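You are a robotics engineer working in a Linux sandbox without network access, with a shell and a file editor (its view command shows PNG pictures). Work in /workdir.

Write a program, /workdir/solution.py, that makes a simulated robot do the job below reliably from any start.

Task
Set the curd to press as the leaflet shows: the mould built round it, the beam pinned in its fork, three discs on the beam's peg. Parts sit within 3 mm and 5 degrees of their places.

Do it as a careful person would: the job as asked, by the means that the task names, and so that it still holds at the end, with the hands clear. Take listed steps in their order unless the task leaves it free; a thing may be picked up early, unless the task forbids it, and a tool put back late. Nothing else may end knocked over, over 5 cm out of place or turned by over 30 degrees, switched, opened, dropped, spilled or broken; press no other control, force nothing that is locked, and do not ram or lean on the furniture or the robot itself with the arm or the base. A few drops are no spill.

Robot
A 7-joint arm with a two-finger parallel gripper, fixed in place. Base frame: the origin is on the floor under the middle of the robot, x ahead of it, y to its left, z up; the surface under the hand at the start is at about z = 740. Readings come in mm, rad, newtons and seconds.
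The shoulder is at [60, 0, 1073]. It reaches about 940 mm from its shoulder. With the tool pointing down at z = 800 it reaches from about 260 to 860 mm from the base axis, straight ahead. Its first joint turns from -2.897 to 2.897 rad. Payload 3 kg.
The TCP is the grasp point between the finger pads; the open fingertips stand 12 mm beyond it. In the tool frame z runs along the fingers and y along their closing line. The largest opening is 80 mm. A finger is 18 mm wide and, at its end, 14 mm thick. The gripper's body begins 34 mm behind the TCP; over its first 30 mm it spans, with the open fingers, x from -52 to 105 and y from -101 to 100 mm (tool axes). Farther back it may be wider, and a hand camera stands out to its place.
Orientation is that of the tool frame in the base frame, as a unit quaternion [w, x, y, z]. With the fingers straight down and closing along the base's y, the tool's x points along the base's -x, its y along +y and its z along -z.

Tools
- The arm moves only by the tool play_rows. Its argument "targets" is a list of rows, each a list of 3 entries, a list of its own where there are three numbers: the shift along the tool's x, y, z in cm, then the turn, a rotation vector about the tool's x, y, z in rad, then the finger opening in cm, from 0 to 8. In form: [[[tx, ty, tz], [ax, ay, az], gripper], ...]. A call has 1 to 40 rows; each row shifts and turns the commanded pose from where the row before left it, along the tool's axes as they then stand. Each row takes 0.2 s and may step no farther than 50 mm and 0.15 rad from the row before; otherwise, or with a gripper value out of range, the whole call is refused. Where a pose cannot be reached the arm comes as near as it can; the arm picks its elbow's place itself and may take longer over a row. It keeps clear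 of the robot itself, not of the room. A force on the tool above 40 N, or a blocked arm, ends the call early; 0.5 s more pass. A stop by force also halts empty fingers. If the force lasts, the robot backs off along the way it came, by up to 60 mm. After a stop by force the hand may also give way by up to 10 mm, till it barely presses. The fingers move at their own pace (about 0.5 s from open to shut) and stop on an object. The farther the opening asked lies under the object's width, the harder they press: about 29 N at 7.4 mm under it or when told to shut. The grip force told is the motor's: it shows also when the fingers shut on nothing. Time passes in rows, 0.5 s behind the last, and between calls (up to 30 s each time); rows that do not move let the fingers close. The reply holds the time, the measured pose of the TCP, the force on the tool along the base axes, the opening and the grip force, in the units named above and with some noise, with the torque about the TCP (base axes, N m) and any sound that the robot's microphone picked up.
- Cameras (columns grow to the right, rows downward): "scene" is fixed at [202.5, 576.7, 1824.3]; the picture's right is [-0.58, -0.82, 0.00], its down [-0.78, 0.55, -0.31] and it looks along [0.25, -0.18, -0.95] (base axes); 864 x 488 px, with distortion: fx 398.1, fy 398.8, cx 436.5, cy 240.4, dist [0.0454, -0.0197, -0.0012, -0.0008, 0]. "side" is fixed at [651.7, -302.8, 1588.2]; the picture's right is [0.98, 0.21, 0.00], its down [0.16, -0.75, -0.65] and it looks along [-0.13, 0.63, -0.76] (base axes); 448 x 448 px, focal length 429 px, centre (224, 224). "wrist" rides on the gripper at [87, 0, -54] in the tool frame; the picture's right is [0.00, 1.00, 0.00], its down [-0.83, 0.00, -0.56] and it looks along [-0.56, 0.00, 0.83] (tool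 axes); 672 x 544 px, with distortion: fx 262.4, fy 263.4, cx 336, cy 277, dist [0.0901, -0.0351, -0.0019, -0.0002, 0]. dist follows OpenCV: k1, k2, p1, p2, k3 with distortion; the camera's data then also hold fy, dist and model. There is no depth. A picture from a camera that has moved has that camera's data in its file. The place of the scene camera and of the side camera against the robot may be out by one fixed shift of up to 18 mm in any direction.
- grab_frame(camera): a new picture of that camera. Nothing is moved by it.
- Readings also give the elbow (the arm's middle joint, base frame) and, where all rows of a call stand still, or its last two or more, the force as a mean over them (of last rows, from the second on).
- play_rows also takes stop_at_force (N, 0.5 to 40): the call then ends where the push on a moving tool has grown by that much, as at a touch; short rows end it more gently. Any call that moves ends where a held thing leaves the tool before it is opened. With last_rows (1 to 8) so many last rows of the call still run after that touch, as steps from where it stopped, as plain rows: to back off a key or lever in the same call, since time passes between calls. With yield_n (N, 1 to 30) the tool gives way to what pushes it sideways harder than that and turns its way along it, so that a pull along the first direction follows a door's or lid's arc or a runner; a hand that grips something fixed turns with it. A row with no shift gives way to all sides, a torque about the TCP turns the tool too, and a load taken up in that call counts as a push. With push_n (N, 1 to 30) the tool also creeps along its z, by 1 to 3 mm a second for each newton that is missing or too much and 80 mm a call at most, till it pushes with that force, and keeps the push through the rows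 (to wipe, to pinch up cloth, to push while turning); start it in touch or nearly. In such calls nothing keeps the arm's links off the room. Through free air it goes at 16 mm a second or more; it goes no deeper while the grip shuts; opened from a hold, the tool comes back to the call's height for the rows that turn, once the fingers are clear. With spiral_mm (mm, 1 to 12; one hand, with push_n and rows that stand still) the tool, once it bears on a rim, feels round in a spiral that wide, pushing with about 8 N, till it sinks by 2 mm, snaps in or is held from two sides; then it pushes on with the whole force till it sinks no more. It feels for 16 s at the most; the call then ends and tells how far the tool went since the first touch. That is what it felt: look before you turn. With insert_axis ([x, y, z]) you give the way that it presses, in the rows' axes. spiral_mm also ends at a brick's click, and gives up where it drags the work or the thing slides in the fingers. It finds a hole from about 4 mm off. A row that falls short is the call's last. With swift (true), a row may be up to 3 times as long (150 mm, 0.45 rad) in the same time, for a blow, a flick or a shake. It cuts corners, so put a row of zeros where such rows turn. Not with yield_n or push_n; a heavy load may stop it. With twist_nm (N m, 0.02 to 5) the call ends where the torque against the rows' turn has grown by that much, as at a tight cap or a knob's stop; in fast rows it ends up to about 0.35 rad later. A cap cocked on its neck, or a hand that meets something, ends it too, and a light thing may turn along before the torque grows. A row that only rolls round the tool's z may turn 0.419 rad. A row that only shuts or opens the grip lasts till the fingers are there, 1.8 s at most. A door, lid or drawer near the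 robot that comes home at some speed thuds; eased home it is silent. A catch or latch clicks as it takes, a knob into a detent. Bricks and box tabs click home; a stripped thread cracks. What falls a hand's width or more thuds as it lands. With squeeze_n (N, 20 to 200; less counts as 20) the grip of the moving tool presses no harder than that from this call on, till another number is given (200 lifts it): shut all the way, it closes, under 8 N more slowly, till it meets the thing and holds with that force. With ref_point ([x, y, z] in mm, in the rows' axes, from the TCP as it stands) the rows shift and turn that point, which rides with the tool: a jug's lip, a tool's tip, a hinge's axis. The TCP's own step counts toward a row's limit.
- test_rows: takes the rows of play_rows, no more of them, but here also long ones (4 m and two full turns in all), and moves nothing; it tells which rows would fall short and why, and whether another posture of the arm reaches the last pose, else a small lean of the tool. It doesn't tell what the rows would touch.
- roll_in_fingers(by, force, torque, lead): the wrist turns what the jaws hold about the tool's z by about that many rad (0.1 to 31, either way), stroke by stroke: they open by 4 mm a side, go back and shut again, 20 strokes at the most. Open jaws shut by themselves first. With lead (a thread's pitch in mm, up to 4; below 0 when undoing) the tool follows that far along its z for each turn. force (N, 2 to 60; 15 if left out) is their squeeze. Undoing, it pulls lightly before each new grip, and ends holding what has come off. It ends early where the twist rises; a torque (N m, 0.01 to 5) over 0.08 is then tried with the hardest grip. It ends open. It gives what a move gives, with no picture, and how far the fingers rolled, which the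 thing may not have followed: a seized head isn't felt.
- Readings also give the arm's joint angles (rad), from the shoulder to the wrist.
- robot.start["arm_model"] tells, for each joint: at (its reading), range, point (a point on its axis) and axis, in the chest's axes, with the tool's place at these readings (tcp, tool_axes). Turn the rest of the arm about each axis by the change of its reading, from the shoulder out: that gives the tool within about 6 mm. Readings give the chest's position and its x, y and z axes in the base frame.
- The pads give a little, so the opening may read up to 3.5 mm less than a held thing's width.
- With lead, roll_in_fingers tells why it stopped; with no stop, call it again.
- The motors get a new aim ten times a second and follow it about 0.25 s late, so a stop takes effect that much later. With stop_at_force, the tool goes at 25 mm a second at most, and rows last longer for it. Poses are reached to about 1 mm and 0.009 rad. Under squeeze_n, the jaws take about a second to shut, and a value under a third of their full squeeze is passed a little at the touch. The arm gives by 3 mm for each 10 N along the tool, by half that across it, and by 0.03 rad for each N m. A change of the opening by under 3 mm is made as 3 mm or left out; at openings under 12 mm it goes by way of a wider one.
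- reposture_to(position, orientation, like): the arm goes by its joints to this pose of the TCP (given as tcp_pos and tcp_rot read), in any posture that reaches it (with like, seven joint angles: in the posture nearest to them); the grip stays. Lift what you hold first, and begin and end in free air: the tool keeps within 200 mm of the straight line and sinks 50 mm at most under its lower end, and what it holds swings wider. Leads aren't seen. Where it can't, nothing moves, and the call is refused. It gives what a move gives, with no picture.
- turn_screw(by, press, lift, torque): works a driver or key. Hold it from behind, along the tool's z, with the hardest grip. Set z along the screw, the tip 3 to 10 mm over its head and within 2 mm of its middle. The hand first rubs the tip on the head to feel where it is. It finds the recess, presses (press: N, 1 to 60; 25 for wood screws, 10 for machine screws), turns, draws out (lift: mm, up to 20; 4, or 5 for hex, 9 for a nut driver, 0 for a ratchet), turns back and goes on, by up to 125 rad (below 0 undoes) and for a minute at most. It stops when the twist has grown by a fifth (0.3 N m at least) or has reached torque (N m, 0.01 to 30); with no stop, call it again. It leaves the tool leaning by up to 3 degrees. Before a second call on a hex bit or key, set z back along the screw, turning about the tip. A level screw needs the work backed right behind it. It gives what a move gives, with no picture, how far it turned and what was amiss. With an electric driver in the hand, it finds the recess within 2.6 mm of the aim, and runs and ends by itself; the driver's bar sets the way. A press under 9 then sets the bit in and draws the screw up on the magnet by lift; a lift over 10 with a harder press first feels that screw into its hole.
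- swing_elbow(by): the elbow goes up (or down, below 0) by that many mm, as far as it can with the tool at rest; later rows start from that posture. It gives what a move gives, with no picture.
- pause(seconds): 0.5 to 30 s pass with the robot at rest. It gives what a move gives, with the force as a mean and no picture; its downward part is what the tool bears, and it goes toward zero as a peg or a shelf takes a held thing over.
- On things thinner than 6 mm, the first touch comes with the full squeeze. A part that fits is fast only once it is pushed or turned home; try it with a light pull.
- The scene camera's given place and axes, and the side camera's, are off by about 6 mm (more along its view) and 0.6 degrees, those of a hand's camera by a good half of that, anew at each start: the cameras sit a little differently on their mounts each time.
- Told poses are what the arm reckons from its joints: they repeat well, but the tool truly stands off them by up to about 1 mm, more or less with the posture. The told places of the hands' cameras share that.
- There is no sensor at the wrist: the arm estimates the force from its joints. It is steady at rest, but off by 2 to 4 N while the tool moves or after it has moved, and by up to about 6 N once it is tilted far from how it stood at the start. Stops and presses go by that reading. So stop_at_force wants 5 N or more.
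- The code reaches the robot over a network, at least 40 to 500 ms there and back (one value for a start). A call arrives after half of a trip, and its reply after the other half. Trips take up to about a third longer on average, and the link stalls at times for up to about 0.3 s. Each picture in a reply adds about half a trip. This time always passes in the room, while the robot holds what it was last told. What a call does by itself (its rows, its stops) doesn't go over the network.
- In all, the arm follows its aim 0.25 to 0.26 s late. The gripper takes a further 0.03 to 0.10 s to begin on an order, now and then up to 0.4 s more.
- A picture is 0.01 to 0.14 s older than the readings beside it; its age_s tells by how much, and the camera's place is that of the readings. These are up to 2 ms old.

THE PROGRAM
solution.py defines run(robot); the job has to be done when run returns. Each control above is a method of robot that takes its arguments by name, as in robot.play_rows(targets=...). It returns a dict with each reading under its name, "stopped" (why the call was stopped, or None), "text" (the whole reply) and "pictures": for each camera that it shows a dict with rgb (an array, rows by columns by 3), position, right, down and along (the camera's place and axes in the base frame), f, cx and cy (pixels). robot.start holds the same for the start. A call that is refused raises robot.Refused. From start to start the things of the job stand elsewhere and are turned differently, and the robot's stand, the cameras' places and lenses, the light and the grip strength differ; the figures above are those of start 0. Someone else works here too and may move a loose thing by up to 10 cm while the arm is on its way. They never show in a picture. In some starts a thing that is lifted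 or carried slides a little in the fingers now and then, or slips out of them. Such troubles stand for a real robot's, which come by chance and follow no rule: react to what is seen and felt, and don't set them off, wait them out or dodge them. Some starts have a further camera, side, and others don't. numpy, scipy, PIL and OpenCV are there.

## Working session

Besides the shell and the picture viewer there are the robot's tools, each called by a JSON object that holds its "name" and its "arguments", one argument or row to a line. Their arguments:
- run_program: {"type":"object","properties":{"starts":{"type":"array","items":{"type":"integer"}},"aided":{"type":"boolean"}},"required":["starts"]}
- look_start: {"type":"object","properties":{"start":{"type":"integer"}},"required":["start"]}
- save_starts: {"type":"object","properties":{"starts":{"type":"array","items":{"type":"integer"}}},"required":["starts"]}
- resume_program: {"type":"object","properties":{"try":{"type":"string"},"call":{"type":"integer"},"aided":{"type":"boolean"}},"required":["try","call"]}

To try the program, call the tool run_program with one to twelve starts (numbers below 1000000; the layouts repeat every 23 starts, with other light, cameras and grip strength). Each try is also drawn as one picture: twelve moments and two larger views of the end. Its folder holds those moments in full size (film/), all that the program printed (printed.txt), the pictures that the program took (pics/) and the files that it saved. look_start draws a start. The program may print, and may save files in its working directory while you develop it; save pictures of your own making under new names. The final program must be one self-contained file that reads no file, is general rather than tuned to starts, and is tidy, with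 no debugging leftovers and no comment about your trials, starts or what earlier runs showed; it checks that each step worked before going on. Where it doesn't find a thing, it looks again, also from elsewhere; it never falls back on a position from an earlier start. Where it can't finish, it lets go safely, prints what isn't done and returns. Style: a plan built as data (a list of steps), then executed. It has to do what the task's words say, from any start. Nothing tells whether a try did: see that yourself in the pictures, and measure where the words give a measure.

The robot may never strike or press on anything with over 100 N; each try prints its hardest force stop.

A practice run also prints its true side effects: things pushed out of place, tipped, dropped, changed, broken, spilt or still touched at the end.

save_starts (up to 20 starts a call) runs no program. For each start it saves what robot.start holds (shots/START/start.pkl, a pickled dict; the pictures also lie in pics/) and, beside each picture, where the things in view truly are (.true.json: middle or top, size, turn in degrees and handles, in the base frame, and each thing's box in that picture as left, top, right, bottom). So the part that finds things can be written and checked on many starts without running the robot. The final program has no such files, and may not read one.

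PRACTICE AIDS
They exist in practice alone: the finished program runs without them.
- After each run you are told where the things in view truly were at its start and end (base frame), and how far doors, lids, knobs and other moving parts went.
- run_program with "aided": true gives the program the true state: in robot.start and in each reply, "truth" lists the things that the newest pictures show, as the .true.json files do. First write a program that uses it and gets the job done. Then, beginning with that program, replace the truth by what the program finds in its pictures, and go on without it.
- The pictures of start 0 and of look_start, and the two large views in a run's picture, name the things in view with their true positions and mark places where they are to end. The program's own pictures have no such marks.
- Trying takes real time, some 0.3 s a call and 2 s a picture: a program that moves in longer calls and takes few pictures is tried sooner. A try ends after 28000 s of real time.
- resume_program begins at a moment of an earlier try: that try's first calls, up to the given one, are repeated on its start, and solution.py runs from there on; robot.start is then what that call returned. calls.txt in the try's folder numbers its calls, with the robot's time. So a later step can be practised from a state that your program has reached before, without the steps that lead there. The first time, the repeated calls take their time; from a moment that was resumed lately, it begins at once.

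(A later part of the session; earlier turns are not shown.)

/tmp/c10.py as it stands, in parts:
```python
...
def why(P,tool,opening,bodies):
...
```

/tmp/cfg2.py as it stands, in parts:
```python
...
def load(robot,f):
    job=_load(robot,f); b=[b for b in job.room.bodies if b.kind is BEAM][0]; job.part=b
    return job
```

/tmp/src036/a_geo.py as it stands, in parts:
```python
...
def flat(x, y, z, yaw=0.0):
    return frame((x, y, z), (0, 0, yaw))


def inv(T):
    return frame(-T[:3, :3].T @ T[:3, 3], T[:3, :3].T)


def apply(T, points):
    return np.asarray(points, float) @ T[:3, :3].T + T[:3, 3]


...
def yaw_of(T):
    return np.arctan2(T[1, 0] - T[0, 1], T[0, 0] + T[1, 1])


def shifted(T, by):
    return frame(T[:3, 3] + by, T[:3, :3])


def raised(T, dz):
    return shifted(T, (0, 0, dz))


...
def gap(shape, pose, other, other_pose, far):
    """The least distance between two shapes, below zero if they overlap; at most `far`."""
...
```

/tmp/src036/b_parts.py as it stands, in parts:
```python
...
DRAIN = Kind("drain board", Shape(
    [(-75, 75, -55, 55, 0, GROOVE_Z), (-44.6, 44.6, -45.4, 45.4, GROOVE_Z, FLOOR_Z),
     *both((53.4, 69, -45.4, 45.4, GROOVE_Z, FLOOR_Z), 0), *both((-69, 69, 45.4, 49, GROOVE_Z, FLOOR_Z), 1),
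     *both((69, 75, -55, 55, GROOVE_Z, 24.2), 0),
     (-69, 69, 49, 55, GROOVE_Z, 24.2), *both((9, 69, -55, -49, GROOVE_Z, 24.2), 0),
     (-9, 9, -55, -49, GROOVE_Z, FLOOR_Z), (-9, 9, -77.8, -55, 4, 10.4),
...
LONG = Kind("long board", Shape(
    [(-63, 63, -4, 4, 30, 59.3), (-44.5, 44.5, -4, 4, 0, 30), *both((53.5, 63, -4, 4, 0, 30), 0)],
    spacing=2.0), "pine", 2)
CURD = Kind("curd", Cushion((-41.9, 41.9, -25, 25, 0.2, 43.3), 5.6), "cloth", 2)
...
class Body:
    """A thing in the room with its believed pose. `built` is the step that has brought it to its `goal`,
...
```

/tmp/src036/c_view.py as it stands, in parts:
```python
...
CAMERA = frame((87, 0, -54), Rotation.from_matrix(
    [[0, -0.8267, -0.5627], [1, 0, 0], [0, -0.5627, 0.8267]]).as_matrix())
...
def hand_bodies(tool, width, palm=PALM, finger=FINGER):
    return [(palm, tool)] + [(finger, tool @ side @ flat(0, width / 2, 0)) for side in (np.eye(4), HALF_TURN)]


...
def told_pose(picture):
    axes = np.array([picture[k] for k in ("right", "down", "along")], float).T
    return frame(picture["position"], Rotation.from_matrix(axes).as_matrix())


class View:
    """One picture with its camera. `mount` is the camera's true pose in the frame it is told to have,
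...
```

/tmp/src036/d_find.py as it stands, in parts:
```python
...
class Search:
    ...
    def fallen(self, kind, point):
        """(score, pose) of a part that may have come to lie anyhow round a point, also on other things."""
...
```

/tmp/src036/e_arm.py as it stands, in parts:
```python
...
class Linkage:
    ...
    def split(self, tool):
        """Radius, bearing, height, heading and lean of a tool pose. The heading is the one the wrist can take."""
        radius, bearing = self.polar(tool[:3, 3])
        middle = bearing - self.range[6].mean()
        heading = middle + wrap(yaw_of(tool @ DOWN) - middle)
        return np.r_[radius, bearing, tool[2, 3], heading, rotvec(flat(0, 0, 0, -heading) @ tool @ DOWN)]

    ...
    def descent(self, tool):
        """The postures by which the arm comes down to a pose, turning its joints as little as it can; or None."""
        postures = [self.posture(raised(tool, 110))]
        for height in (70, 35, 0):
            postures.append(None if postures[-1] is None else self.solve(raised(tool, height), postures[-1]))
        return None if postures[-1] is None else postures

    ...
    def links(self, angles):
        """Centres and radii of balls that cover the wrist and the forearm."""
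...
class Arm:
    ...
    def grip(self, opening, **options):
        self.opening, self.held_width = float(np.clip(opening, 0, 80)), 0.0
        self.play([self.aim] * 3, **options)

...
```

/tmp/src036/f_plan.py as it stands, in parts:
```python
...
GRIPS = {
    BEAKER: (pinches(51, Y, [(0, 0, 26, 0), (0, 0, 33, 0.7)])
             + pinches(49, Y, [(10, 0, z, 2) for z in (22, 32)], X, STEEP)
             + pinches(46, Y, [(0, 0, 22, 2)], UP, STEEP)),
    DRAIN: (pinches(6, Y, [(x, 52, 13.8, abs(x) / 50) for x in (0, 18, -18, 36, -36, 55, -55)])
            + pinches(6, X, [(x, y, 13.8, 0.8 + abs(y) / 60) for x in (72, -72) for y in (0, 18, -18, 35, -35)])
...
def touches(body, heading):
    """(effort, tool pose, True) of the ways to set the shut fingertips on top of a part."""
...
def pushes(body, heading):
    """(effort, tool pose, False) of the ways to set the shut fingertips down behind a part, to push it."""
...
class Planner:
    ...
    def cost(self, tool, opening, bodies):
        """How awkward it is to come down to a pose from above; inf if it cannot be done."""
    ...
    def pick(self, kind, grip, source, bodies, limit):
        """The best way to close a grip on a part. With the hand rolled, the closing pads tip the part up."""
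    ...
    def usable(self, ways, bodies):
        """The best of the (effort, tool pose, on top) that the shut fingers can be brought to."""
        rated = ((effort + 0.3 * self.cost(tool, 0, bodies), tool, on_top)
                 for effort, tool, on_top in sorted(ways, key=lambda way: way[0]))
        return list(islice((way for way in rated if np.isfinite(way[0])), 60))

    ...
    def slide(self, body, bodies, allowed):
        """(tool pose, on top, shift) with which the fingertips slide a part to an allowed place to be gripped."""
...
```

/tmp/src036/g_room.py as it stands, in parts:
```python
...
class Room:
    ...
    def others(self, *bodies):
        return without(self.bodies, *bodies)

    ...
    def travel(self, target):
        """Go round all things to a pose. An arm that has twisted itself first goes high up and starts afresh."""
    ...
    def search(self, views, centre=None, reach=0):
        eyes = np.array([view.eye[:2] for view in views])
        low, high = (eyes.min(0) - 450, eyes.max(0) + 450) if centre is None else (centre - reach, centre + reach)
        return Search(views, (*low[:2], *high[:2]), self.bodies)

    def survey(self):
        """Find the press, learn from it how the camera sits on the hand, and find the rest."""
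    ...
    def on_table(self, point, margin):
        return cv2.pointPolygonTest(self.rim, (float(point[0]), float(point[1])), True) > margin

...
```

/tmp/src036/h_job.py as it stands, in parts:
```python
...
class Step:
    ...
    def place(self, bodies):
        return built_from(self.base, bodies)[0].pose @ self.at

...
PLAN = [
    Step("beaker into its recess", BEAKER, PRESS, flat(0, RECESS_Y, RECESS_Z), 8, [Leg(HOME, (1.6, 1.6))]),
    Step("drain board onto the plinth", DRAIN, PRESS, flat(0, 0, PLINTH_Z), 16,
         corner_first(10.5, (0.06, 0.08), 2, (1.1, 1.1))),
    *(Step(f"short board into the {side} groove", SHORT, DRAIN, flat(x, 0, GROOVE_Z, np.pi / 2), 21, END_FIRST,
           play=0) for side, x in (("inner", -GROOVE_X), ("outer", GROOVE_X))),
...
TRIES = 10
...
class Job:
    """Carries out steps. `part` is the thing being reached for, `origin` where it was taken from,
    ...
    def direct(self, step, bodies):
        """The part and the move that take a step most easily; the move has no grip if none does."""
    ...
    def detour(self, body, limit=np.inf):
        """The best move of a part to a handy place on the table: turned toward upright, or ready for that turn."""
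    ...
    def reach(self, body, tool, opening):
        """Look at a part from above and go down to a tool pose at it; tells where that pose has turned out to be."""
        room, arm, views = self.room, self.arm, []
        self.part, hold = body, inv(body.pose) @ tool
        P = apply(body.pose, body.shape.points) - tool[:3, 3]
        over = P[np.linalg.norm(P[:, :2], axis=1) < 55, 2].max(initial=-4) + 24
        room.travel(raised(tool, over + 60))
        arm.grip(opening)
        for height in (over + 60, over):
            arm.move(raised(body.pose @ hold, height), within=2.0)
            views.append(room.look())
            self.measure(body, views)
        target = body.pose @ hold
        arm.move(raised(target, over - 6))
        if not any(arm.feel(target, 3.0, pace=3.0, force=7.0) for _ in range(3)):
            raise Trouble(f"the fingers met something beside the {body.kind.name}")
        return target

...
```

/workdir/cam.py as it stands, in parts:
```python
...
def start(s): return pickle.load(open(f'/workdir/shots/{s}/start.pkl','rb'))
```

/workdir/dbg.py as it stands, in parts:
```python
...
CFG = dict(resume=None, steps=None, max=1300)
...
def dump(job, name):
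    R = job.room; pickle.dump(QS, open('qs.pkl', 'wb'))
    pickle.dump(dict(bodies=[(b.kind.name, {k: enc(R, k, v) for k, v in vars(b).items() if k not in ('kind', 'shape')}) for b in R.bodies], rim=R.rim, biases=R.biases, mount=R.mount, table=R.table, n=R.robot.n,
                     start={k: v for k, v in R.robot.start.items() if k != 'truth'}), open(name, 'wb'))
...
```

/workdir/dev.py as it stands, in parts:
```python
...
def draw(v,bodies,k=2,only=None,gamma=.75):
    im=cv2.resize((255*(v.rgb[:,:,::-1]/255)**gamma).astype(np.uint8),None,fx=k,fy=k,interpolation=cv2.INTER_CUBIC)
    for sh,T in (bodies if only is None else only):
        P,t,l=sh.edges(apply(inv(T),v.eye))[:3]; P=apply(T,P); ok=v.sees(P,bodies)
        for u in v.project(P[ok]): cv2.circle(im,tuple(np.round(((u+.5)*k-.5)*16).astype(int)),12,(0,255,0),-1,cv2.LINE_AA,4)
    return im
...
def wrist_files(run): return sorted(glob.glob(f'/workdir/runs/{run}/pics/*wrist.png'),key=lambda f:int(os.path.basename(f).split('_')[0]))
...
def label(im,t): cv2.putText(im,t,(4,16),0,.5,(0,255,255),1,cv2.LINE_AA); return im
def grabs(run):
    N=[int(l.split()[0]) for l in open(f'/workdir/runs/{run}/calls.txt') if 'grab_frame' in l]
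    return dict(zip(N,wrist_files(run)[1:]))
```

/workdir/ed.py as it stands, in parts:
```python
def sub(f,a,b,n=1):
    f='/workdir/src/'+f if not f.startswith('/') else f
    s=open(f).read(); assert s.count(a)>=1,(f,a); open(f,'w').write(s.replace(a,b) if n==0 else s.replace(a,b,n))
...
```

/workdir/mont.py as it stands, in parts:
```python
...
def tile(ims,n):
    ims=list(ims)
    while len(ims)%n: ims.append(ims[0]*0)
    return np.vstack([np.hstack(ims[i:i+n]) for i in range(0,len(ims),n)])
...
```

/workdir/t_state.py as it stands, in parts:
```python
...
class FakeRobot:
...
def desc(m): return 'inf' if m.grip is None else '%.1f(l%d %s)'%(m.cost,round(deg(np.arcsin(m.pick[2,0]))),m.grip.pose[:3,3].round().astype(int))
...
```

View /workdir/v/a.png

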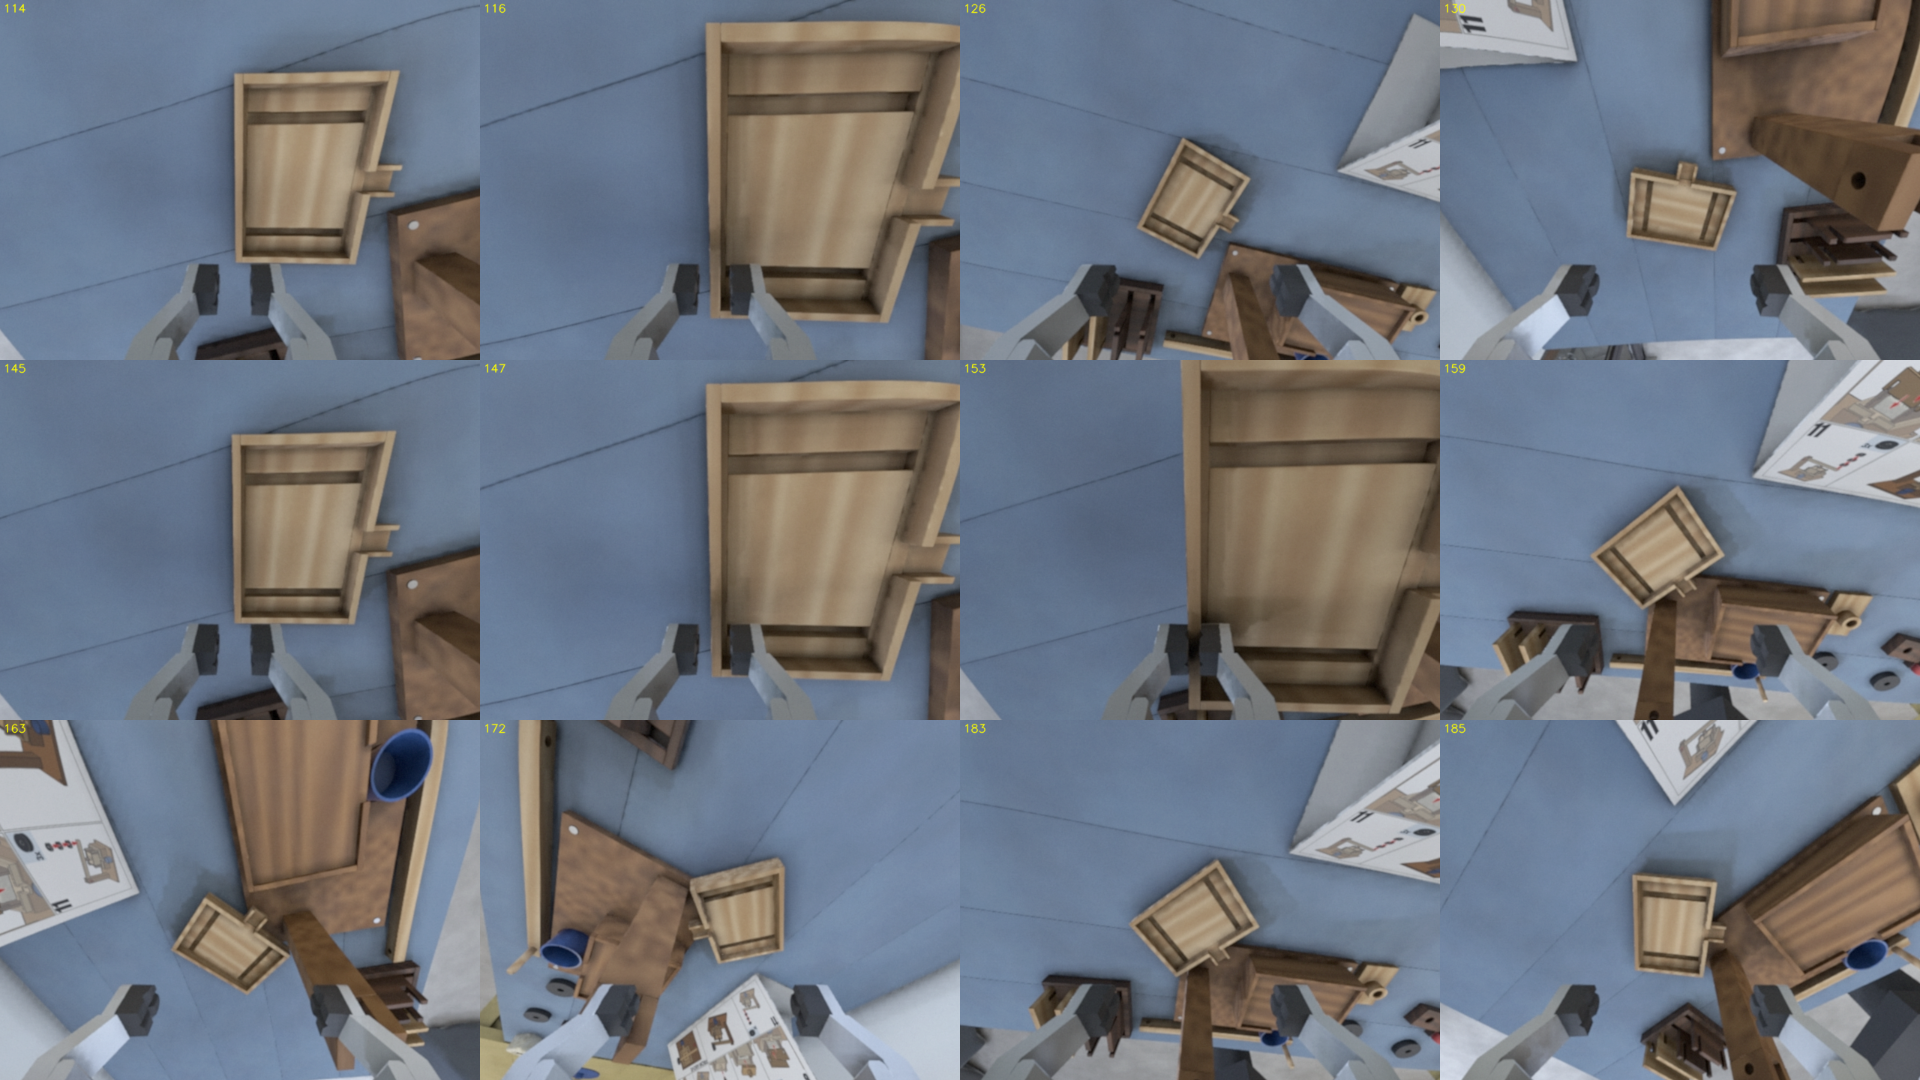

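View /workdir/runs/036_start255/film/09_749s.png

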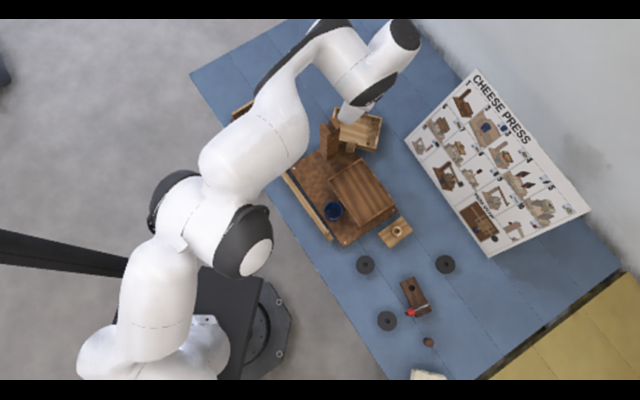

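```bash
cd /workdir && cat > /tmp/st.py <<'E'
import sys; sys.path.insert(0,'/tmp')
from c10 import *
def rebuild(run):
    """survey from the saved pictures of a clean run"""
    s=int(run.split('start')[1]); f=f'/workdir/v/surv_{run}.pkl'
    J=Job(FakeRobot(s)); R=J.room
    if not os.path.exists(f):
        F=wrist_files(run)[1:]; it=iter(F)
        def nxt(): return View(pic(next(it)),80,R.mount,R.table)
        R.sweep=lambda n:[nxt() for _ in range(2*n)]
        R.look_at=lambda p,turns,*a:[nxt() for _ in turns]
        R.arm.grip=lambda *a,**k:None
        R.survey()
        pickle.dump(([(b.kind.name,b.pose,None if b.holder is None else R.bodies.index(b.holder)) for b in R.bodies],R.mount,R.table,R.rim),open(f,'wb'))
    B,R.mount,R.table,R.rim=pickle.load(open(f,'rb'))
    R.bodies=[Body(KINDS[n],T) for n,T,h in B]; R.bodies[0].built=True
    for b,(n,T,h) in zip(R.bodies,B): b.holder=None if h is None else R.bodies[h]
    return J
def one(R,k,i=0): return [b for b in R.bodies if b.kind is k and not b.built][i]
def build(R,n):
    for st in PLAN[:n]:
        b=one(R,st.kind); b.pose=b.goal=st.place(R.bodies); b.built=st; b.holder=None; R.bodies=R.others(b)+[b]
def save(J,name,n):
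    R=J.room
    def enc(k,v):
        if k=='holder': return R.bodies.index(v) if v in R.bodies else None
        if k=='built' and v in PLAN: return ('step',PLAN.index(v))
        return v
    pickle.dump(dict(bodies=[(b.kind.name,{k:enc(k,v) for k,v in vars(b).items() if k not in('kind','shape')}) for b in R.bodies],rim=R.rim,biases=[],mount=R.mount,table=R.table,n=n,start={k:v for k,v in R.robot.start.items() if k!='truth'}),open(name,'wb'))
E
cat > /tmp/s255.py <<'E'
import sys; sys.path.insert(0,'/tmp')
from st import *
run='036_start255'; J=rebuild(run); R=J.room; P=J.planner; L=P.linkage
for b in R.bodies: print(b.kind.name,b.pose[:3,3].round(),deg(yaw_of(b.pose)).round())
print(R.rim, L.shoulder)
build(R,1); one(R,CURD).pose=flat(648,43,740,np.pi)
d=one(R,DRAIN); R.bodies.remove(d)
G=grabs(run); V=[View(pic(G[n]),80,R.mount,R.table) for n in (159,161,163,165,168,171)]
sc,pose=R.search(V,np.array([342,690,760.]),250).fallen(DRAIN,np.array([342,690,760.])); print(sc,pose.round(2))
d.pose=pose; R.bodies.append(d); save(J,'/workdir/runs/036_start255/state1.pkl',176)
b,m=J.direct(PLAN[1],R.bodies); print(desc(m)); 
m2=J.detour(d,m.cost-2); print(desc(m2))
for mm in (m,m2):
  if mm.grip:
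    print(mm.pick.round(2)); print([a.round(2) for a in L.descent(mm.pick)]); print(why(P,mm.pick,mm.opening,R.others(d)))
    print(L.links(L.descent(mm.pick)[-1])[0].round())
E
./py /tmp/s255.py
```

```text
press [393. 499. 740.] -45.0
leaflet [640. 549. 744.] -48.0
beam [222. 464. 740.] -44.0
drain board [293. 776. 741.] 29.0
board rack [ 63. 663. 740.] 47.0
short board [105. 625. 746.] 47.0
short board [ 77. 651. 746.] 47.0
long board [ 50. 676. 746.] 47.0
long board [ 22. 702. 746.] 47.0
pin rest [593. 247. 740.] -54.0
hinge pin [592. 209. 762.] -54.0
pressing board [514. 414. 740.] 47.0
curd [424. 629. 740.] 144.0
beaker [582. 512. 740.] 2.0
disc [527. 170. 740.] -0.0
disc [665. 352. 740.] 0.0
disc [444. 306. 740.] 0.0
pressing peg [637. 140. 740.] 0.0
[[1103.6534    456.8682  ]
 [1063.6534    531.8682  ]
 [ 546.15344  1059.3682  ]
 [  41.15343  1059.3682  ]
 [-206.34657   796.8682  ]
 [-206.34657   794.3682  ]
 [-203.84657   789.3682  ]
 [-128.84657   714.3682  ]
 [ -81.346565  666.8682  ]
 [ 401.15344   186.8682  ]
 [ 638.65344   -48.131798]
 [ 643.65344   -48.131798]
 [ 703.65344     9.368201]
 [1103.6534    401.8682  ]] [  60.1    0.1 1073.2]
0.8594324997967079 [[  1.     0.02   0.08 341.7 ]
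 [ -0.03   1.     0.07 701.05]
 [ -0.07  -0.07   0.99 750.6 ]
 [  0.     0.     0.     1.  ]]
4.9(l29 r0 [-26 -52  29])
inf
[[ -0.87   0.02  -0.49 316.81]
 [  0.06   1.    -0.05 651.98]
 [  0.49  -0.07  -0.87 784.89]
 [  0.     0.     0.     1.  ]]
[array([1.08, 0.86, 0.  , 1.2 , 0.43, 1.4 , 0.98]), array([1.09, 0.92, 0.  , 1.21, 0.43, 1.34, 0.96]), array([1.09, 0.98, 0.  , 1.2 , 0.43, 1.3 , 0.94]), array([1.09, 1.05, 0.01, 1.17, 0.44, 1.26, 0.93])]
palm 8 press; f1 14 press; f2 9 press; may True; strain 0.29 link 22; above 0.21
[[ 385.  660.  907.]
 [ 402.  661.  937.]
 [ 420.  663.  968.]
 [ 437.  665.  998.]
 [ 395.  630.  982.]
 [ 371.  596.  996.]
 [ 340.  625. 1012.]
 [ 312.  651. 1025.]
 [ 292.  611. 1058.]
 [ 281.  569. 1085.]
 [ 278.  514. 1109.]
 [ 281.  453. 1130.]
 [ 271.  404. 1158.]
 [ 249.  361. 1194.]]
```

```bash
cd /workdir && cat >> /tmp/s255.py <<'E'
for h in range(0,220,20): print(h,[[round(gap(sh,T,*R.bodies[0],30)) for sh,T in hand_bodies(raised(m.pick,h),o)] for o in (m.opening,80)])
E
./py /tmp/s255.py | tail -11
cat > /tmp/s261.py <<'E'
import sys; sys.path.insert(0,'/tmp')
from st import *
run='036_start261'; J=rebuild(run); R=J.room; P=J.planner; L=P.linkage
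build(R,6); d=one(R,LONG); R.bodies.remove(d); d.holder=None
G=grabs(run); N=sorted(G)
calls=[l.split() for l in open(f'/workdir/runs/{run}/calls.txt')]
slow=[int(b[0]) for a,b in zip(calls,calls[1:]) if float(b[1])-float(a[1])>18]; print(slow)
for n0 in slow[1:4]:
    ns=[n for n in N if n<n0][-6:]
    V=[View(pic(G[n]),80,R.mount,R.table) for n in ns]; c=np.array([336,530,758.])
    sc,pose=R.search(V,c,220).fallen(LONG,c); print(ns,round(sc,2),(inv(R.bodies[0].pose)@pose).round(2)[:3].tolist())
d.pose=pose; R.bodies.append(d); save(J,f'/workdir/runs/{run}/state6.pkl',0)
print('gap',[(b.kind.name,round(gap(d.shape,raised(d.pose,2),*b,9),1)) for b in R.others(d)][:1])
print('shoulder in B',apply(inv(R.bodies[0].pose),L.shoulder))
t=time.time(); print(P.slide(d,R.others(d),lambda T:R.on_table(T[:3,3],40)),time.time()-t)
print(len(P.usable(touches(d,yaw_of(R.bodies[0].pose)),R.bodies)),[len(P.usable(pushes(d,yaw_of(R.bodies[0].pose)+h),R.bodies)) for h in (np.pi/2,-np.pi/2)])
ims=[draw(v,R.bodies,1,[d]) for v in V]; cv2.imwrite('v/a.png',tile(ims,3))
E
rm -f v/a.png; ./py /tmp/s261.py
```

```text
0 [[8, 14, 9], [8, 19, -2]]
20 [[8, 30, 9], [8, 30, -2]]
40 [[8, 30, 9], [8, 30, -2]]
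60 [[8, 30, 9], [8, 30, -2]]
80 [[9, 30, 9], [9, 30, -2]]
100 [[9, 30, 9], [9, 30, -2]]
120 [[10, 30, 9], [10, 30, -2]]
140 [[25, 30, 8], [25, 30, -2]]
160 [[30, 30, 9], [30, 30, -1]]
180 [[30, 30, 19], [30, 30, 14]]
200 [[30, 30, 30], [30, 30, 30]]
[37, 61, 320, 359, 384, 400, 405, 433, 458, 483, 499, 504, 529, 546, 551, 577]
[36, 40, 42, 48, 51, 53] 0.45 [[0.07, 0.1, -0.99, -220.35], [-1.0, 0.03, -0.07, 148.42], [0.02, 0.99, 0.1, 9.22]]
[308, 310, 312, 314, 317, 319] 0.9 [[-0.0, 0.24, 0.97, -141.08], [-1.0, 0.0, -0.0, -15.36], [-0.0, -0.97, 0.24, 17.38]]
[338, 341, 343, 354, 356, 358] 0.73 [[-0.0, -0.11, 0.99, -140.1], [1.0, -0.01, 0.0, -15.12], [0.01, 0.99, 0.11, 20.13]]
gap [('press', np.float64(-1.2))]
shoulder in B [  68.54220777 -588.04164752  333.45747254]
(None, None, None) 21.965330123901367
60 [60, 31]
```

View /workdir/v/a.png

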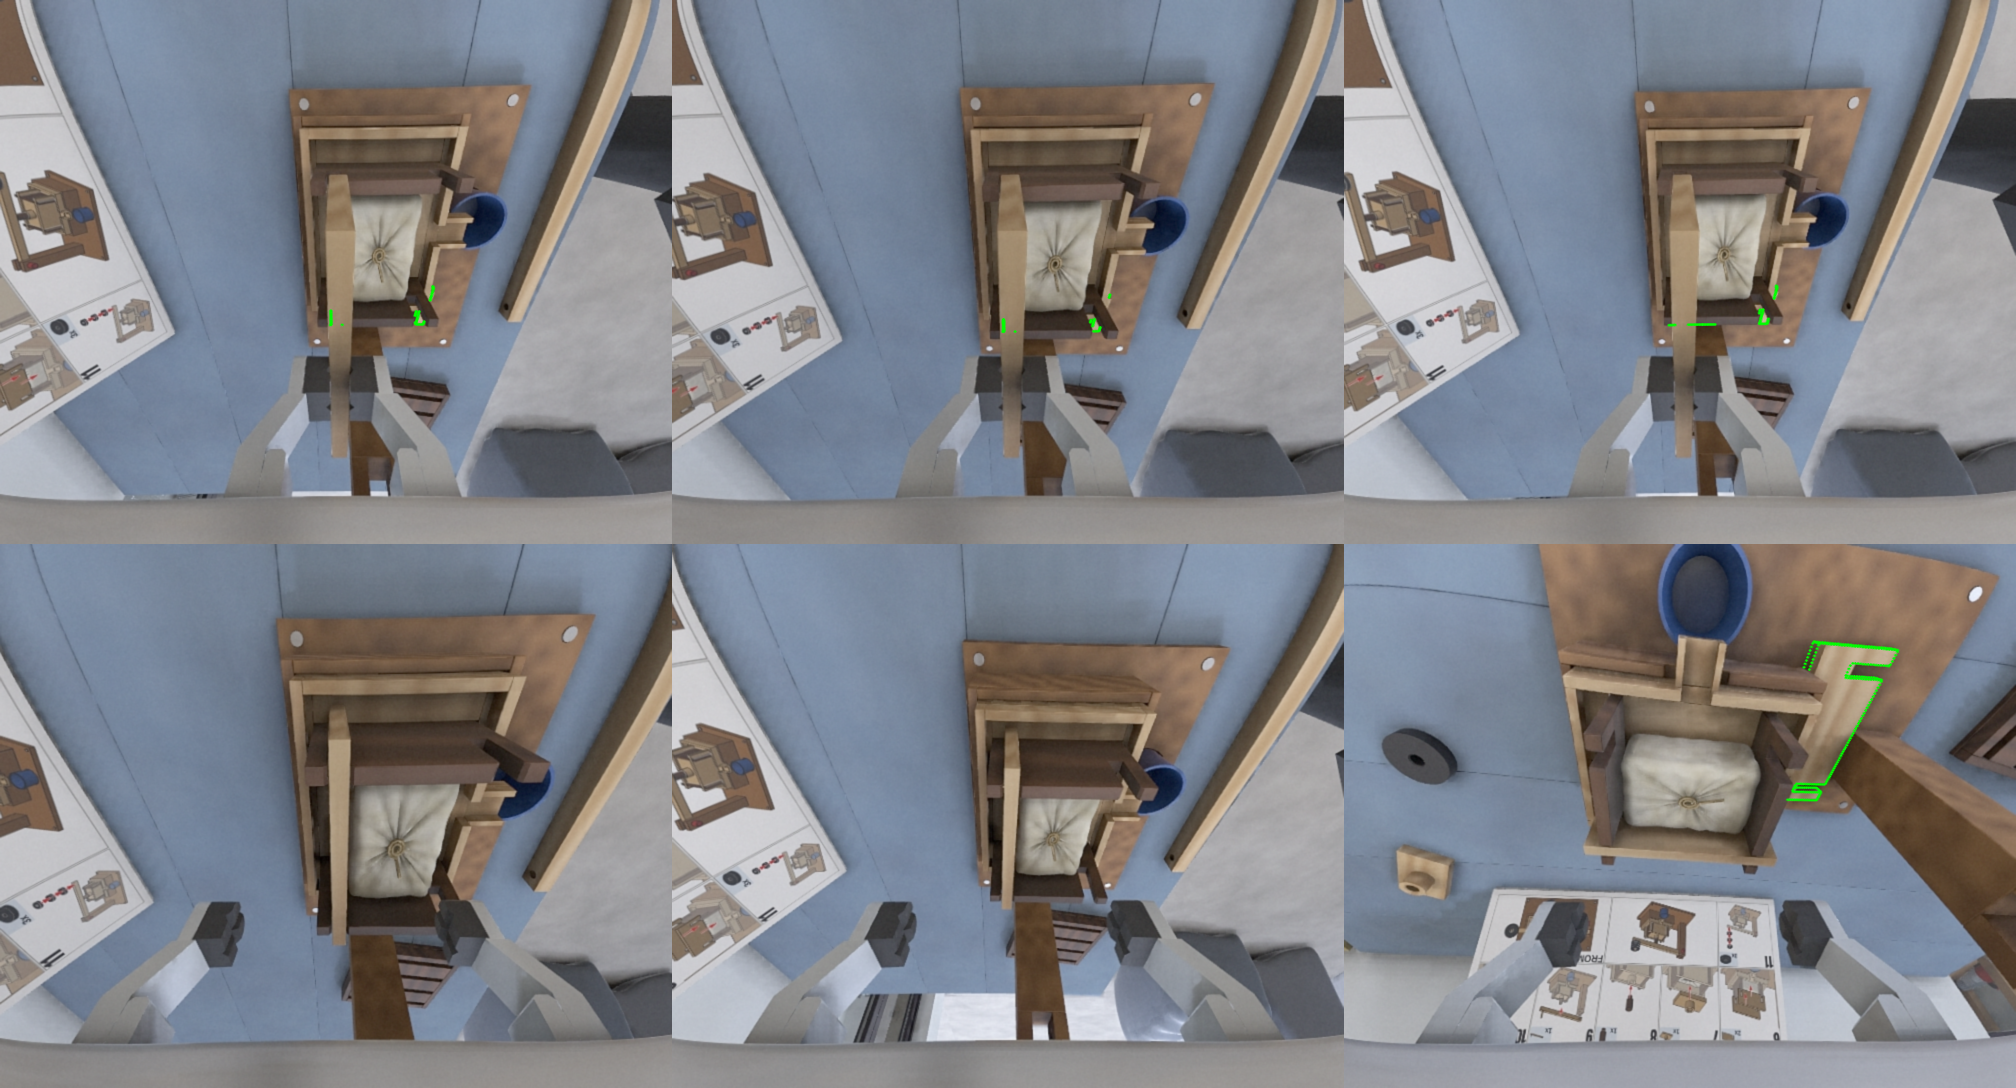

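```bash
cd /workdir && sed -i 's/slow\[1:4\]/(400,433,458,504)/' /tmp/s261.py && cat >> /tmp/s261.py <<'E'
B=R.bodies[0].pose; bodies=R.others(d)
drags=P.usable(touches(d,yaw_of(B)),R.bodies)
for h in (np.pi/2,-np.pi/2):
  going=P.usable(pushes(d,yaw_of(B)+h),R.bodies)+drags
  for length in range(10,170,10):
    shift=length*flat(0,0,0,yaw_of(B)+h)[:3,0]; pose=shifted(d.pose,shift)
    g=min((round(gap(d.shape,raised(pose,2),*o,9),1),o.kind.name) for o in bodies)
    if length%30: print(deg(h),length,g); continue
    going=[w for w in going if np.isfinite(P.cost(shifted(w[1],shift),0,bodies))]
    best=min(P.pick(LONG,gr,pose,bodies,np.inf).cost for gr in GRIPS[LONG])
    print(deg(h),length,g,R.on_table(pose[:3,3],40),'going',len(going),sum(w[2] for w in going),'pick',round(best,1))
E
./py /tmp/s261.py
```

```text
[37, 61, 320, 359, 384, 400, 405, 433, 458, 483, 499, 504, 529, 546, 551, 577]
[389, 391, 393, 395, 397, 399] 0.88 [[-0.01, -0.1, 1.0, -142.07], [1.0, -0.03, 0.01, -16.09], [0.02, 0.99, 0.1, 18.83]]
[422, 424, 426, 428, 430, 432] 0.93 [[0.0, -0.0, 1.0, -141.91], [-1.0, 0.0, 0.0, -18.0], [-0.0, -1.0, -0.0, 17.67]]
[447, 449, 451, 453, 455, 457] 0.93 [[-0.0, 0.0, 1.0, -141.9], [1.0, -0.0, 0.0, -18.17], [0.0, 1.0, -0.0, 17.65]]
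[494, 496, 498, 499, 501, 503] 0.88 [[-0.0, -0.0, 1.0, -141.79], [1.0, 0.0, 0.0, -17.94], [-0.0, 1.0, 0.0, 17.81]]
gap [('press', np.float64(0.5))]
shoulder in B [  68.54220777 -588.04164752  333.45747254]
(array([[ -0.89508624,  -0.38286307,   0.22855304, 290.53323262],
       [ -0.37096078,   0.9238051 ,   0.09472184, 504.22715229],
       [ -0.24740396,   0.        ,  -0.96891242, 779.518227  ],
       [  0.        ,   0.        ,   0.        ,   1.        ]]), True, array([-63.62723468, -63.65198353,   0.        ])) 25.887879848480225
60 [60, 23]
90.0 10 (np.float64(0.5), 'press')
90.0 20 (np.float64(0.5), 'press')
90.0 30 (np.float64(0.5), 'press') True going 15 1 pick inf
90.0 40 (np.float64(0.5), 'press')
90.0 50 (np.float64(0.5), 'press')
90.0 60 (np.float64(0.5), 'press') True going 0 0 pick inf
90.0 70 (np.float64(0.5), 'press')
90.0 80 (np.float64(0.5), 'press')
90.0 90 (np.float64(0.5), 'press') True going 0 0 pick 4.2
90.0 100 (np.float64(0.5), 'press')
90.0 110 (np.float64(0.7), 'press')
90.0 120 (np.float64(0.7), 'press') True going 0 0 pick 4.3
90.0 130 (np.float64(0.7), 'press')
90.0 140 (np.float64(0.7), 'press')
90.0 150 (np.float64(1.9), 'press') True going 0 0 pick 4.2
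90.0 160 (9, 'beaker')
-90.0 10 (np.float64(0.5), 'press')
-90.0 20 (np.float64(0.5), 'press')
-90.0 30 (np.float64(0.5), 'press') True going 52 52 pick inf
-90.0 40 (np.float64(0.5), 'press')
-90.0 50 (np.float64(0.5), 'press')
-90.0 60 (np.float64(0.5), 'press') True going 50 50 pick 2.8
-90.0 70 (np.float64(0.7), 'press')
-90.0 80 (np.float64(0.7), 'press')
-90.0 90 (np.float64(0.7), 'press') True going 40 40 pick 2.0
-90.0 100 (np.float64(-1.6), 'beam')
-90.0 110 (np.float64(-5.7), 'beam')
-90.0 120 (np.float64(-5.7), 'beam') True going 37 37 pick 2.0
-90.0 130 (np.float64(-5.7), 'beam')
-90.0 140 (np.float64(-5.7), 'beam')
-90.0 150 (np.float64(-5.7), 'beam') True going 31 31 pick 2.0
-90.0 160 (np.float64(-5.7), 'beam')
```

```bash
cd /workdir && awk 'NR>=355 {printf "%s:%.0f:%s ", $1,$2-p,substr($4,1,1)} {p=$2}' runs/036_start261/calls.txt | fold -w 220; echo; rm -f v/a.png; cat > /tmp/m.py <<'E'
import sys; sys.path.insert(0,'/tmp')
from st import *
run='036_start261'; J=rebuild(run); B=J.room.bodies[0].pose
G=grabs(run); ims=[]
for n in sorted(G):
    if n<360: continue
    T=inv(B)@told_pose(pic(G[n]))@inv(CAMERA)
    if T[2,3]<150:
        im=cv2.imread(G[n])[:480,16:656]; im=(255*(im/255.)**.8).astype(np.uint8); label(im,str(n)); ims.append(cv2.resize(im,(480,360)))
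        print(n,T[:3,3].round(),'z',T[:3,2].round(2),'x',T[:3,0].round(2))
cv2.imwrite('v/a.png',tile(ims[:16],4))
E
./py /tmp/m.py
```

```text
355:2:p 356:0:g 357:4:p 358:0:g 359:35:p 360:2:p 361:1:p 362:0:g 363:2:p 364:0:g 365:1:p 366:2:p 367:2:p 368:1:p 369:5:p 370:3:p 371:2:p 372:6:p 373:0:g 374:3:p 375:0:g 376:4:p 377:0:g 378:4:p 379:0:g 380:3:p 381:0:g 382
:3:p 383:0:g 384:31:p 385:2:p 386:1:p 387:9:p 388:2:p 389:0:g 390:4:p 391:0:g 392:4:p 393:0:g 394:4:p 395:0:g 396:3:p 397:0:g 398:3:p 399:0:g 400:30:g 401:7:p 402:0:g 403:4:p 404:0:g 405:34:p 406:1:s 407:2:p 408:1:p 409:
0:g 410:2:p 411:0:g 412:1:p 413:2:p 414:2:p 415:1:p 416:5:p 417:3:p 418:2:p 419:9:p 420:2:p 421:1:s 422:0:g 423:3:p 424:0:g 425:4:p 426:0:g 427:4:p 428:0:g 429:3:p 430:0:g 431:3:p 432:0:g 433:34:p 434:2:p 435:1:p 436:0:g
 437:2:p 438:0:g 439:1:p 440:2:p 441:2:p 442:1:p 443:1:p 444:6:p 445:2:p 446:8:p 447:0:g 448:4:p 449:0:g 450:4:p 451:0:g 452:4:p 453:0:g 454:3:p 455:0:g 456:3:p 457:0:g 458:34:p 459:2:p 460:1:p 461:0:g 462:2:p 463:0:g 46
4:1:p 465:2:p 466:2:p 467:1:p 468:1:p 469:6:p 470:2:p 471:8:p 472:0:g 473:4:p 474:0:g 475:4:p 476:0:g 477:4:p 478:0:g 479:3:p 480:0:g 481:3:p 482:0:g 483:31:p 484:2:p 485:1:p 486:9:p 487:1:p 488:0:g 489:4:p 490:0:g 491:4
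:p 492:0:g 493:4:p 494:0:g 495:3:p 496:0:g 497:3:p 498:0:g 499:30:g 500:7:p 501:0:g 502:4:p 503:0:g 504:34:p 505:2:p 506:1:p 507:0:g 508:2:p 509:0:g 510:1:p 511:2:p 512:2:p 513:1:p 514:1:p 515:6:p 516:2:p 517:8:p 518:0:g
 519:4:p 520:0:g 521:4:p 522:0:g 523:4:p 524:0:g 525:3:p 526:0:g 527:3:p 528:0:g 529:31:p 530:2:p 531:1:p 532:9:p 533:1:p 534:1:s 535:0:g 536:4:p 537:0:g 538:4:p 539:0:g 540:4:p 541:0:g 542:3:p 543:0:g 544:3:p 545:0:g 54
6:30:g 547:7:p 548:0:g 549:4:p 550:0:g 551:34:p 552:2:p 553:1:p 554:0:g 555:2:p 556:0:g 557:1:p 558:2:p 559:2:p 560:1:p 561:1:p 562:6:p 563:2:p 564:8:p 565:1:s 566:0:g 567:4:p 568:0:g 569:4:p 570:0:g 571:4:p 572:0:g 573:
3:p 574:0:g 575:3:p 576:0:g 577:31:p 578:2:p 579:1:p 
362 [-99. -37. 134.] z [ 0.    0.32 -0.95] x [ 1. -0.  0.]
364 [-97. -36.  74.] z [-0.    0.33 -0.94] x [ 1.    0.01 -0.  ]
409 [-124.  -66.  123.] z [ 0.09  0.23 -0.97] x [-0.37 -0.9  -0.25]
411 [-124.  -66.   63.] z [ 0.1   0.22 -0.97] x [-0.38 -0.89 -0.24]
436 [-124.  -68.  122.] z [ 0.09  0.23 -0.97] x [-0.37 -0.9  -0.24]
438 [-125.  -69.   62.] z [ 0.09  0.23 -0.97] x [-0.37 -0.9  -0.24]
461 [-124.  -68.  121.] z [ 0.1   0.23 -0.97] x [-0.37 -0.9  -0.25]
463 [-124.  -69.   62.] z [ 0.1   0.23 -0.97] x [-0.37 -0.9  -0.25]
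507 [-124.  -69.  122.] z [ 0.09  0.22 -0.97] x [-0.37 -0.9  -0.24]
509 [-124.  -69.   61.] z [ 0.1   0.23 -0.97] x [-0.38 -0.89 -0.25]
554 [-124.  -69.  122.] z [ 0.09  0.22 -0.97] x [-0.37 -0.9  -0.24]
556 [-124.  -68.   61.] z [ 0.09  0.22 -0.97] x [-0.37 -0.9  -0.24]
```

View /workdir/v/a.png

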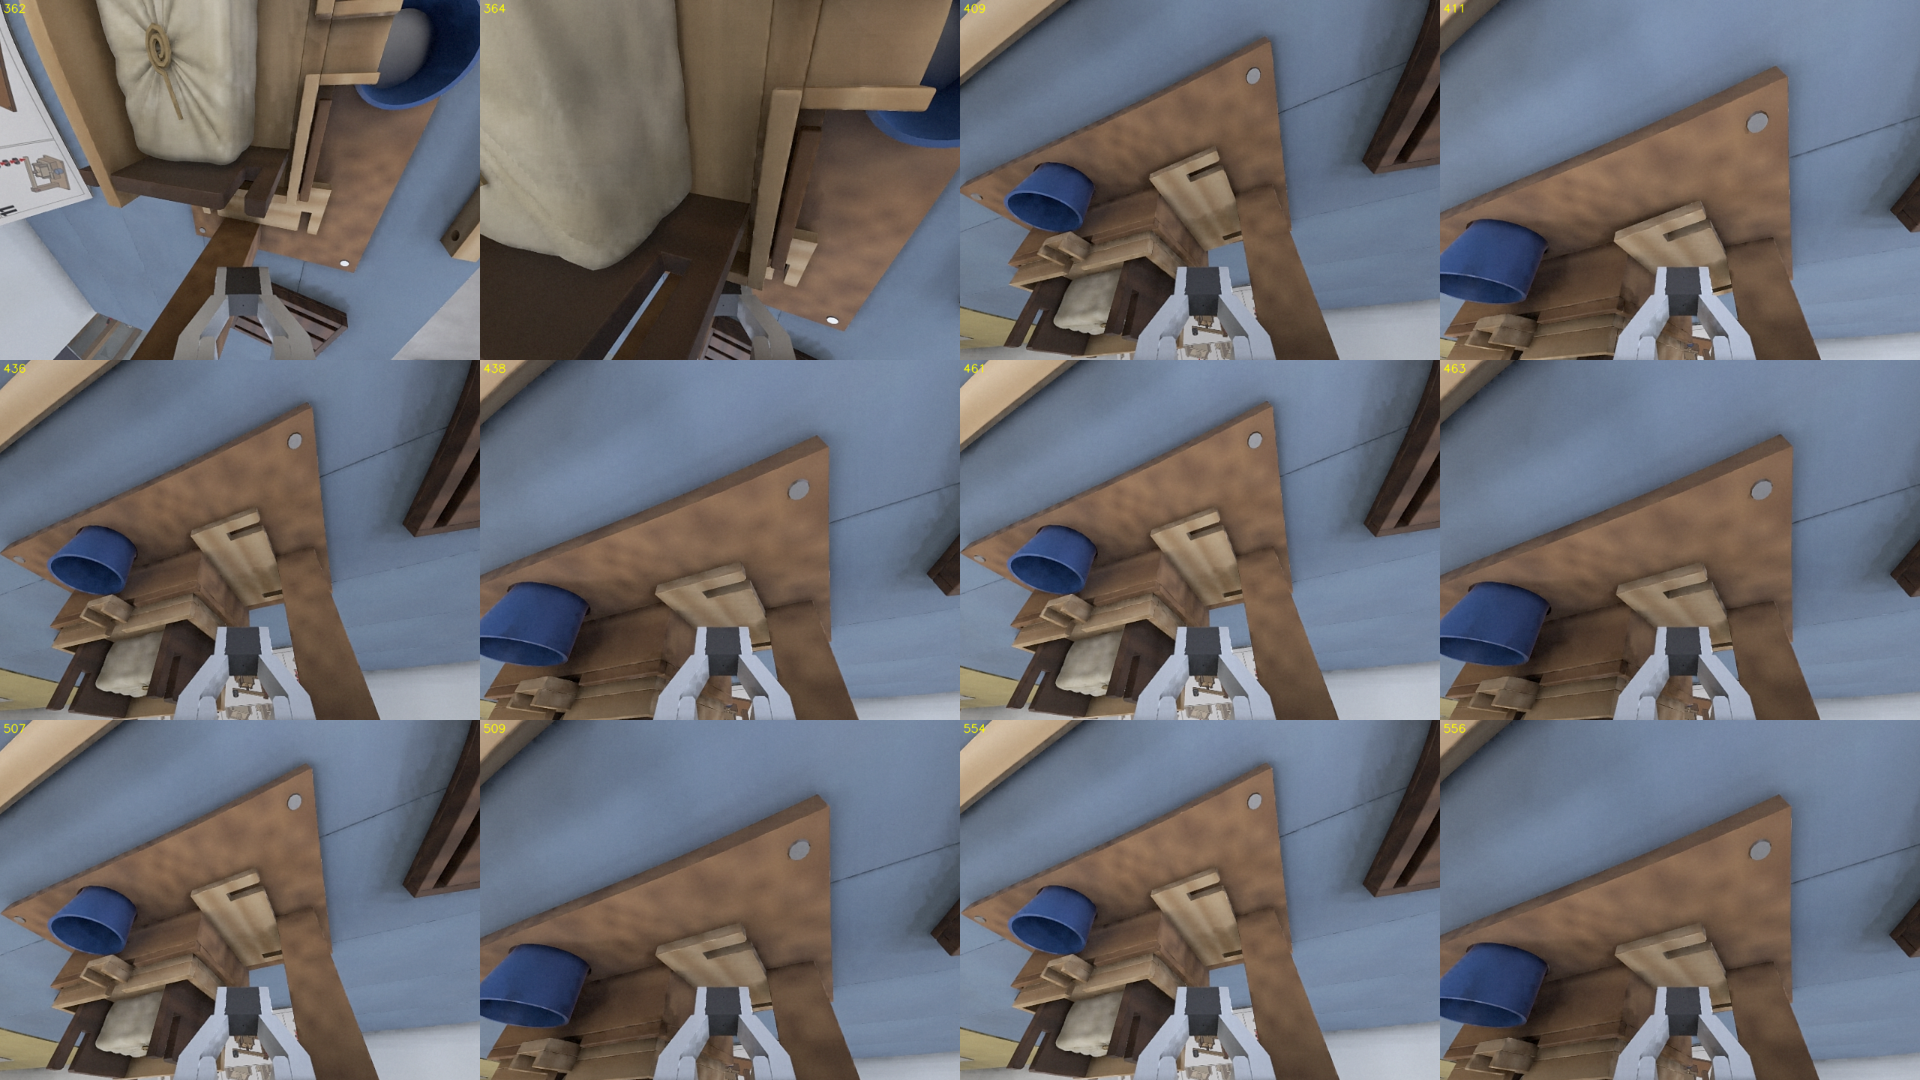

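```bash
cd /workdir && cat > /tmp/e.py <<'E'
from ed import *
sub('h_job.py', '''        room.travel(raised(tool, over + 60))
        arm.grip(opening)
''', '''        arm.grip(opening)
        room.travel(raised(tool, over + 60))
''')
E
PYTHONPATH=. python3 /tmp/e.py && cat > /tmp/cfg3.py <<'E'
CFG['resume']=('/workdir/runs/036_start261/state6.pkl',6); CFG['steps']=7; TRIES=1
E
./build.sh dbg.py traces.py /tmp/cfg3.py; grep -n "slide" -A12 runs/0[23]*/log.txt | grep -i "stop_at_force': 1\?[48]" | cut -c1-260 | head -20
```

```text
2353 solution.py
```

{"name": "resume_program", "arguments": {
  "try": "036_start261",
  "call": 432,
  "aided": true
}}

```text
start 261: the program ran to its end; ended at 1192 s after 29 calls; force stops 0; side effects: none; picture: runs/038_start261/film.png
truly, at the start (base frame, mm): whey beaker middle [667.0, 493.0, 762.0], turned -85.0 degrees; drain board middle [379.0, 726.0, 752.0], turned 125.0 degrees; short mould board middle [178.0, 615.0, 779.0], turned 34.0 degrees; short mould board middle [156.0, 646.0, 779.0], turned 34.0 degrees; curd bundle middle [526.0, 365.0, 762.0], turned 53.0 degrees; long mould board middle [135.0, 678.0, 776.0], turned 34.0 degrees; long mould board middle [113.0, 709.0, 776.0], turned 34.0 degrees; pressing board middle [823.0, 398.0, 755.0], turned 19.0 degrees; pressing peg middle [482.0, 210.0, 761.0], turned 174.0 degrees; press beam middle [312.0, 316.0, 774.0], turned -44.0 degrees; hinge pin middle [604.0, 139.0, 762.0], turned -54.0 degrees; iron disc middle [639.0, 326.0, 746.0], turned -78.0 degrees; iron disc middle [759.0, 124.0, 746.0], turned -176.0 degrees; iron disc middle [658.0, 66.0, 746.0], turned 157.0 degrees
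truly, at the end (base frame, mm): whey beaker middle [362.0, 397.0, 768.0], turned -82.0 degrees; drain board middle [420.0, 456.0, 808.0], turned -45.0 degrees; short mould board middle [463.0, 430.0, 835.0], turned 45.0 degrees; short mould board middle [394.0, 498.0, 835.0], turned 45.0 degrees; curd bundle middle [428.0, 465.0, 831.0], turned 135.0 degrees; long mould board middle [336.0, 530.0, 758.0], turned 45.0 degrees; long mould board middle [451.0, 487.0, 839.0], turned 135.0 degrees; pressing board middle [823.0, 398.0, 755.0], turned 19.0 degrees; pressing peg middle [482.0, 210.0, 761.0], turned 174.0 degrees; press beam middle [312.0, 316.0, 774.0], turned -44.0 degrees; hinge pin middle [604.0, 139.0, 762.0], turned -54.0 degrees; iron disc middle [639.0, 326.0, 746.0], turned -78.0 degrees; iron disc middle [759.0, 124.0, 746.0], turned -176.0 degrees; iron disc middle [658.0, 66.0, 746.0], turned 157.0 degrees; board rack middle [146.0, 662.0, 750.0], turned 34.0 degrees
STOPPED 6 it does not come to sit right []
```

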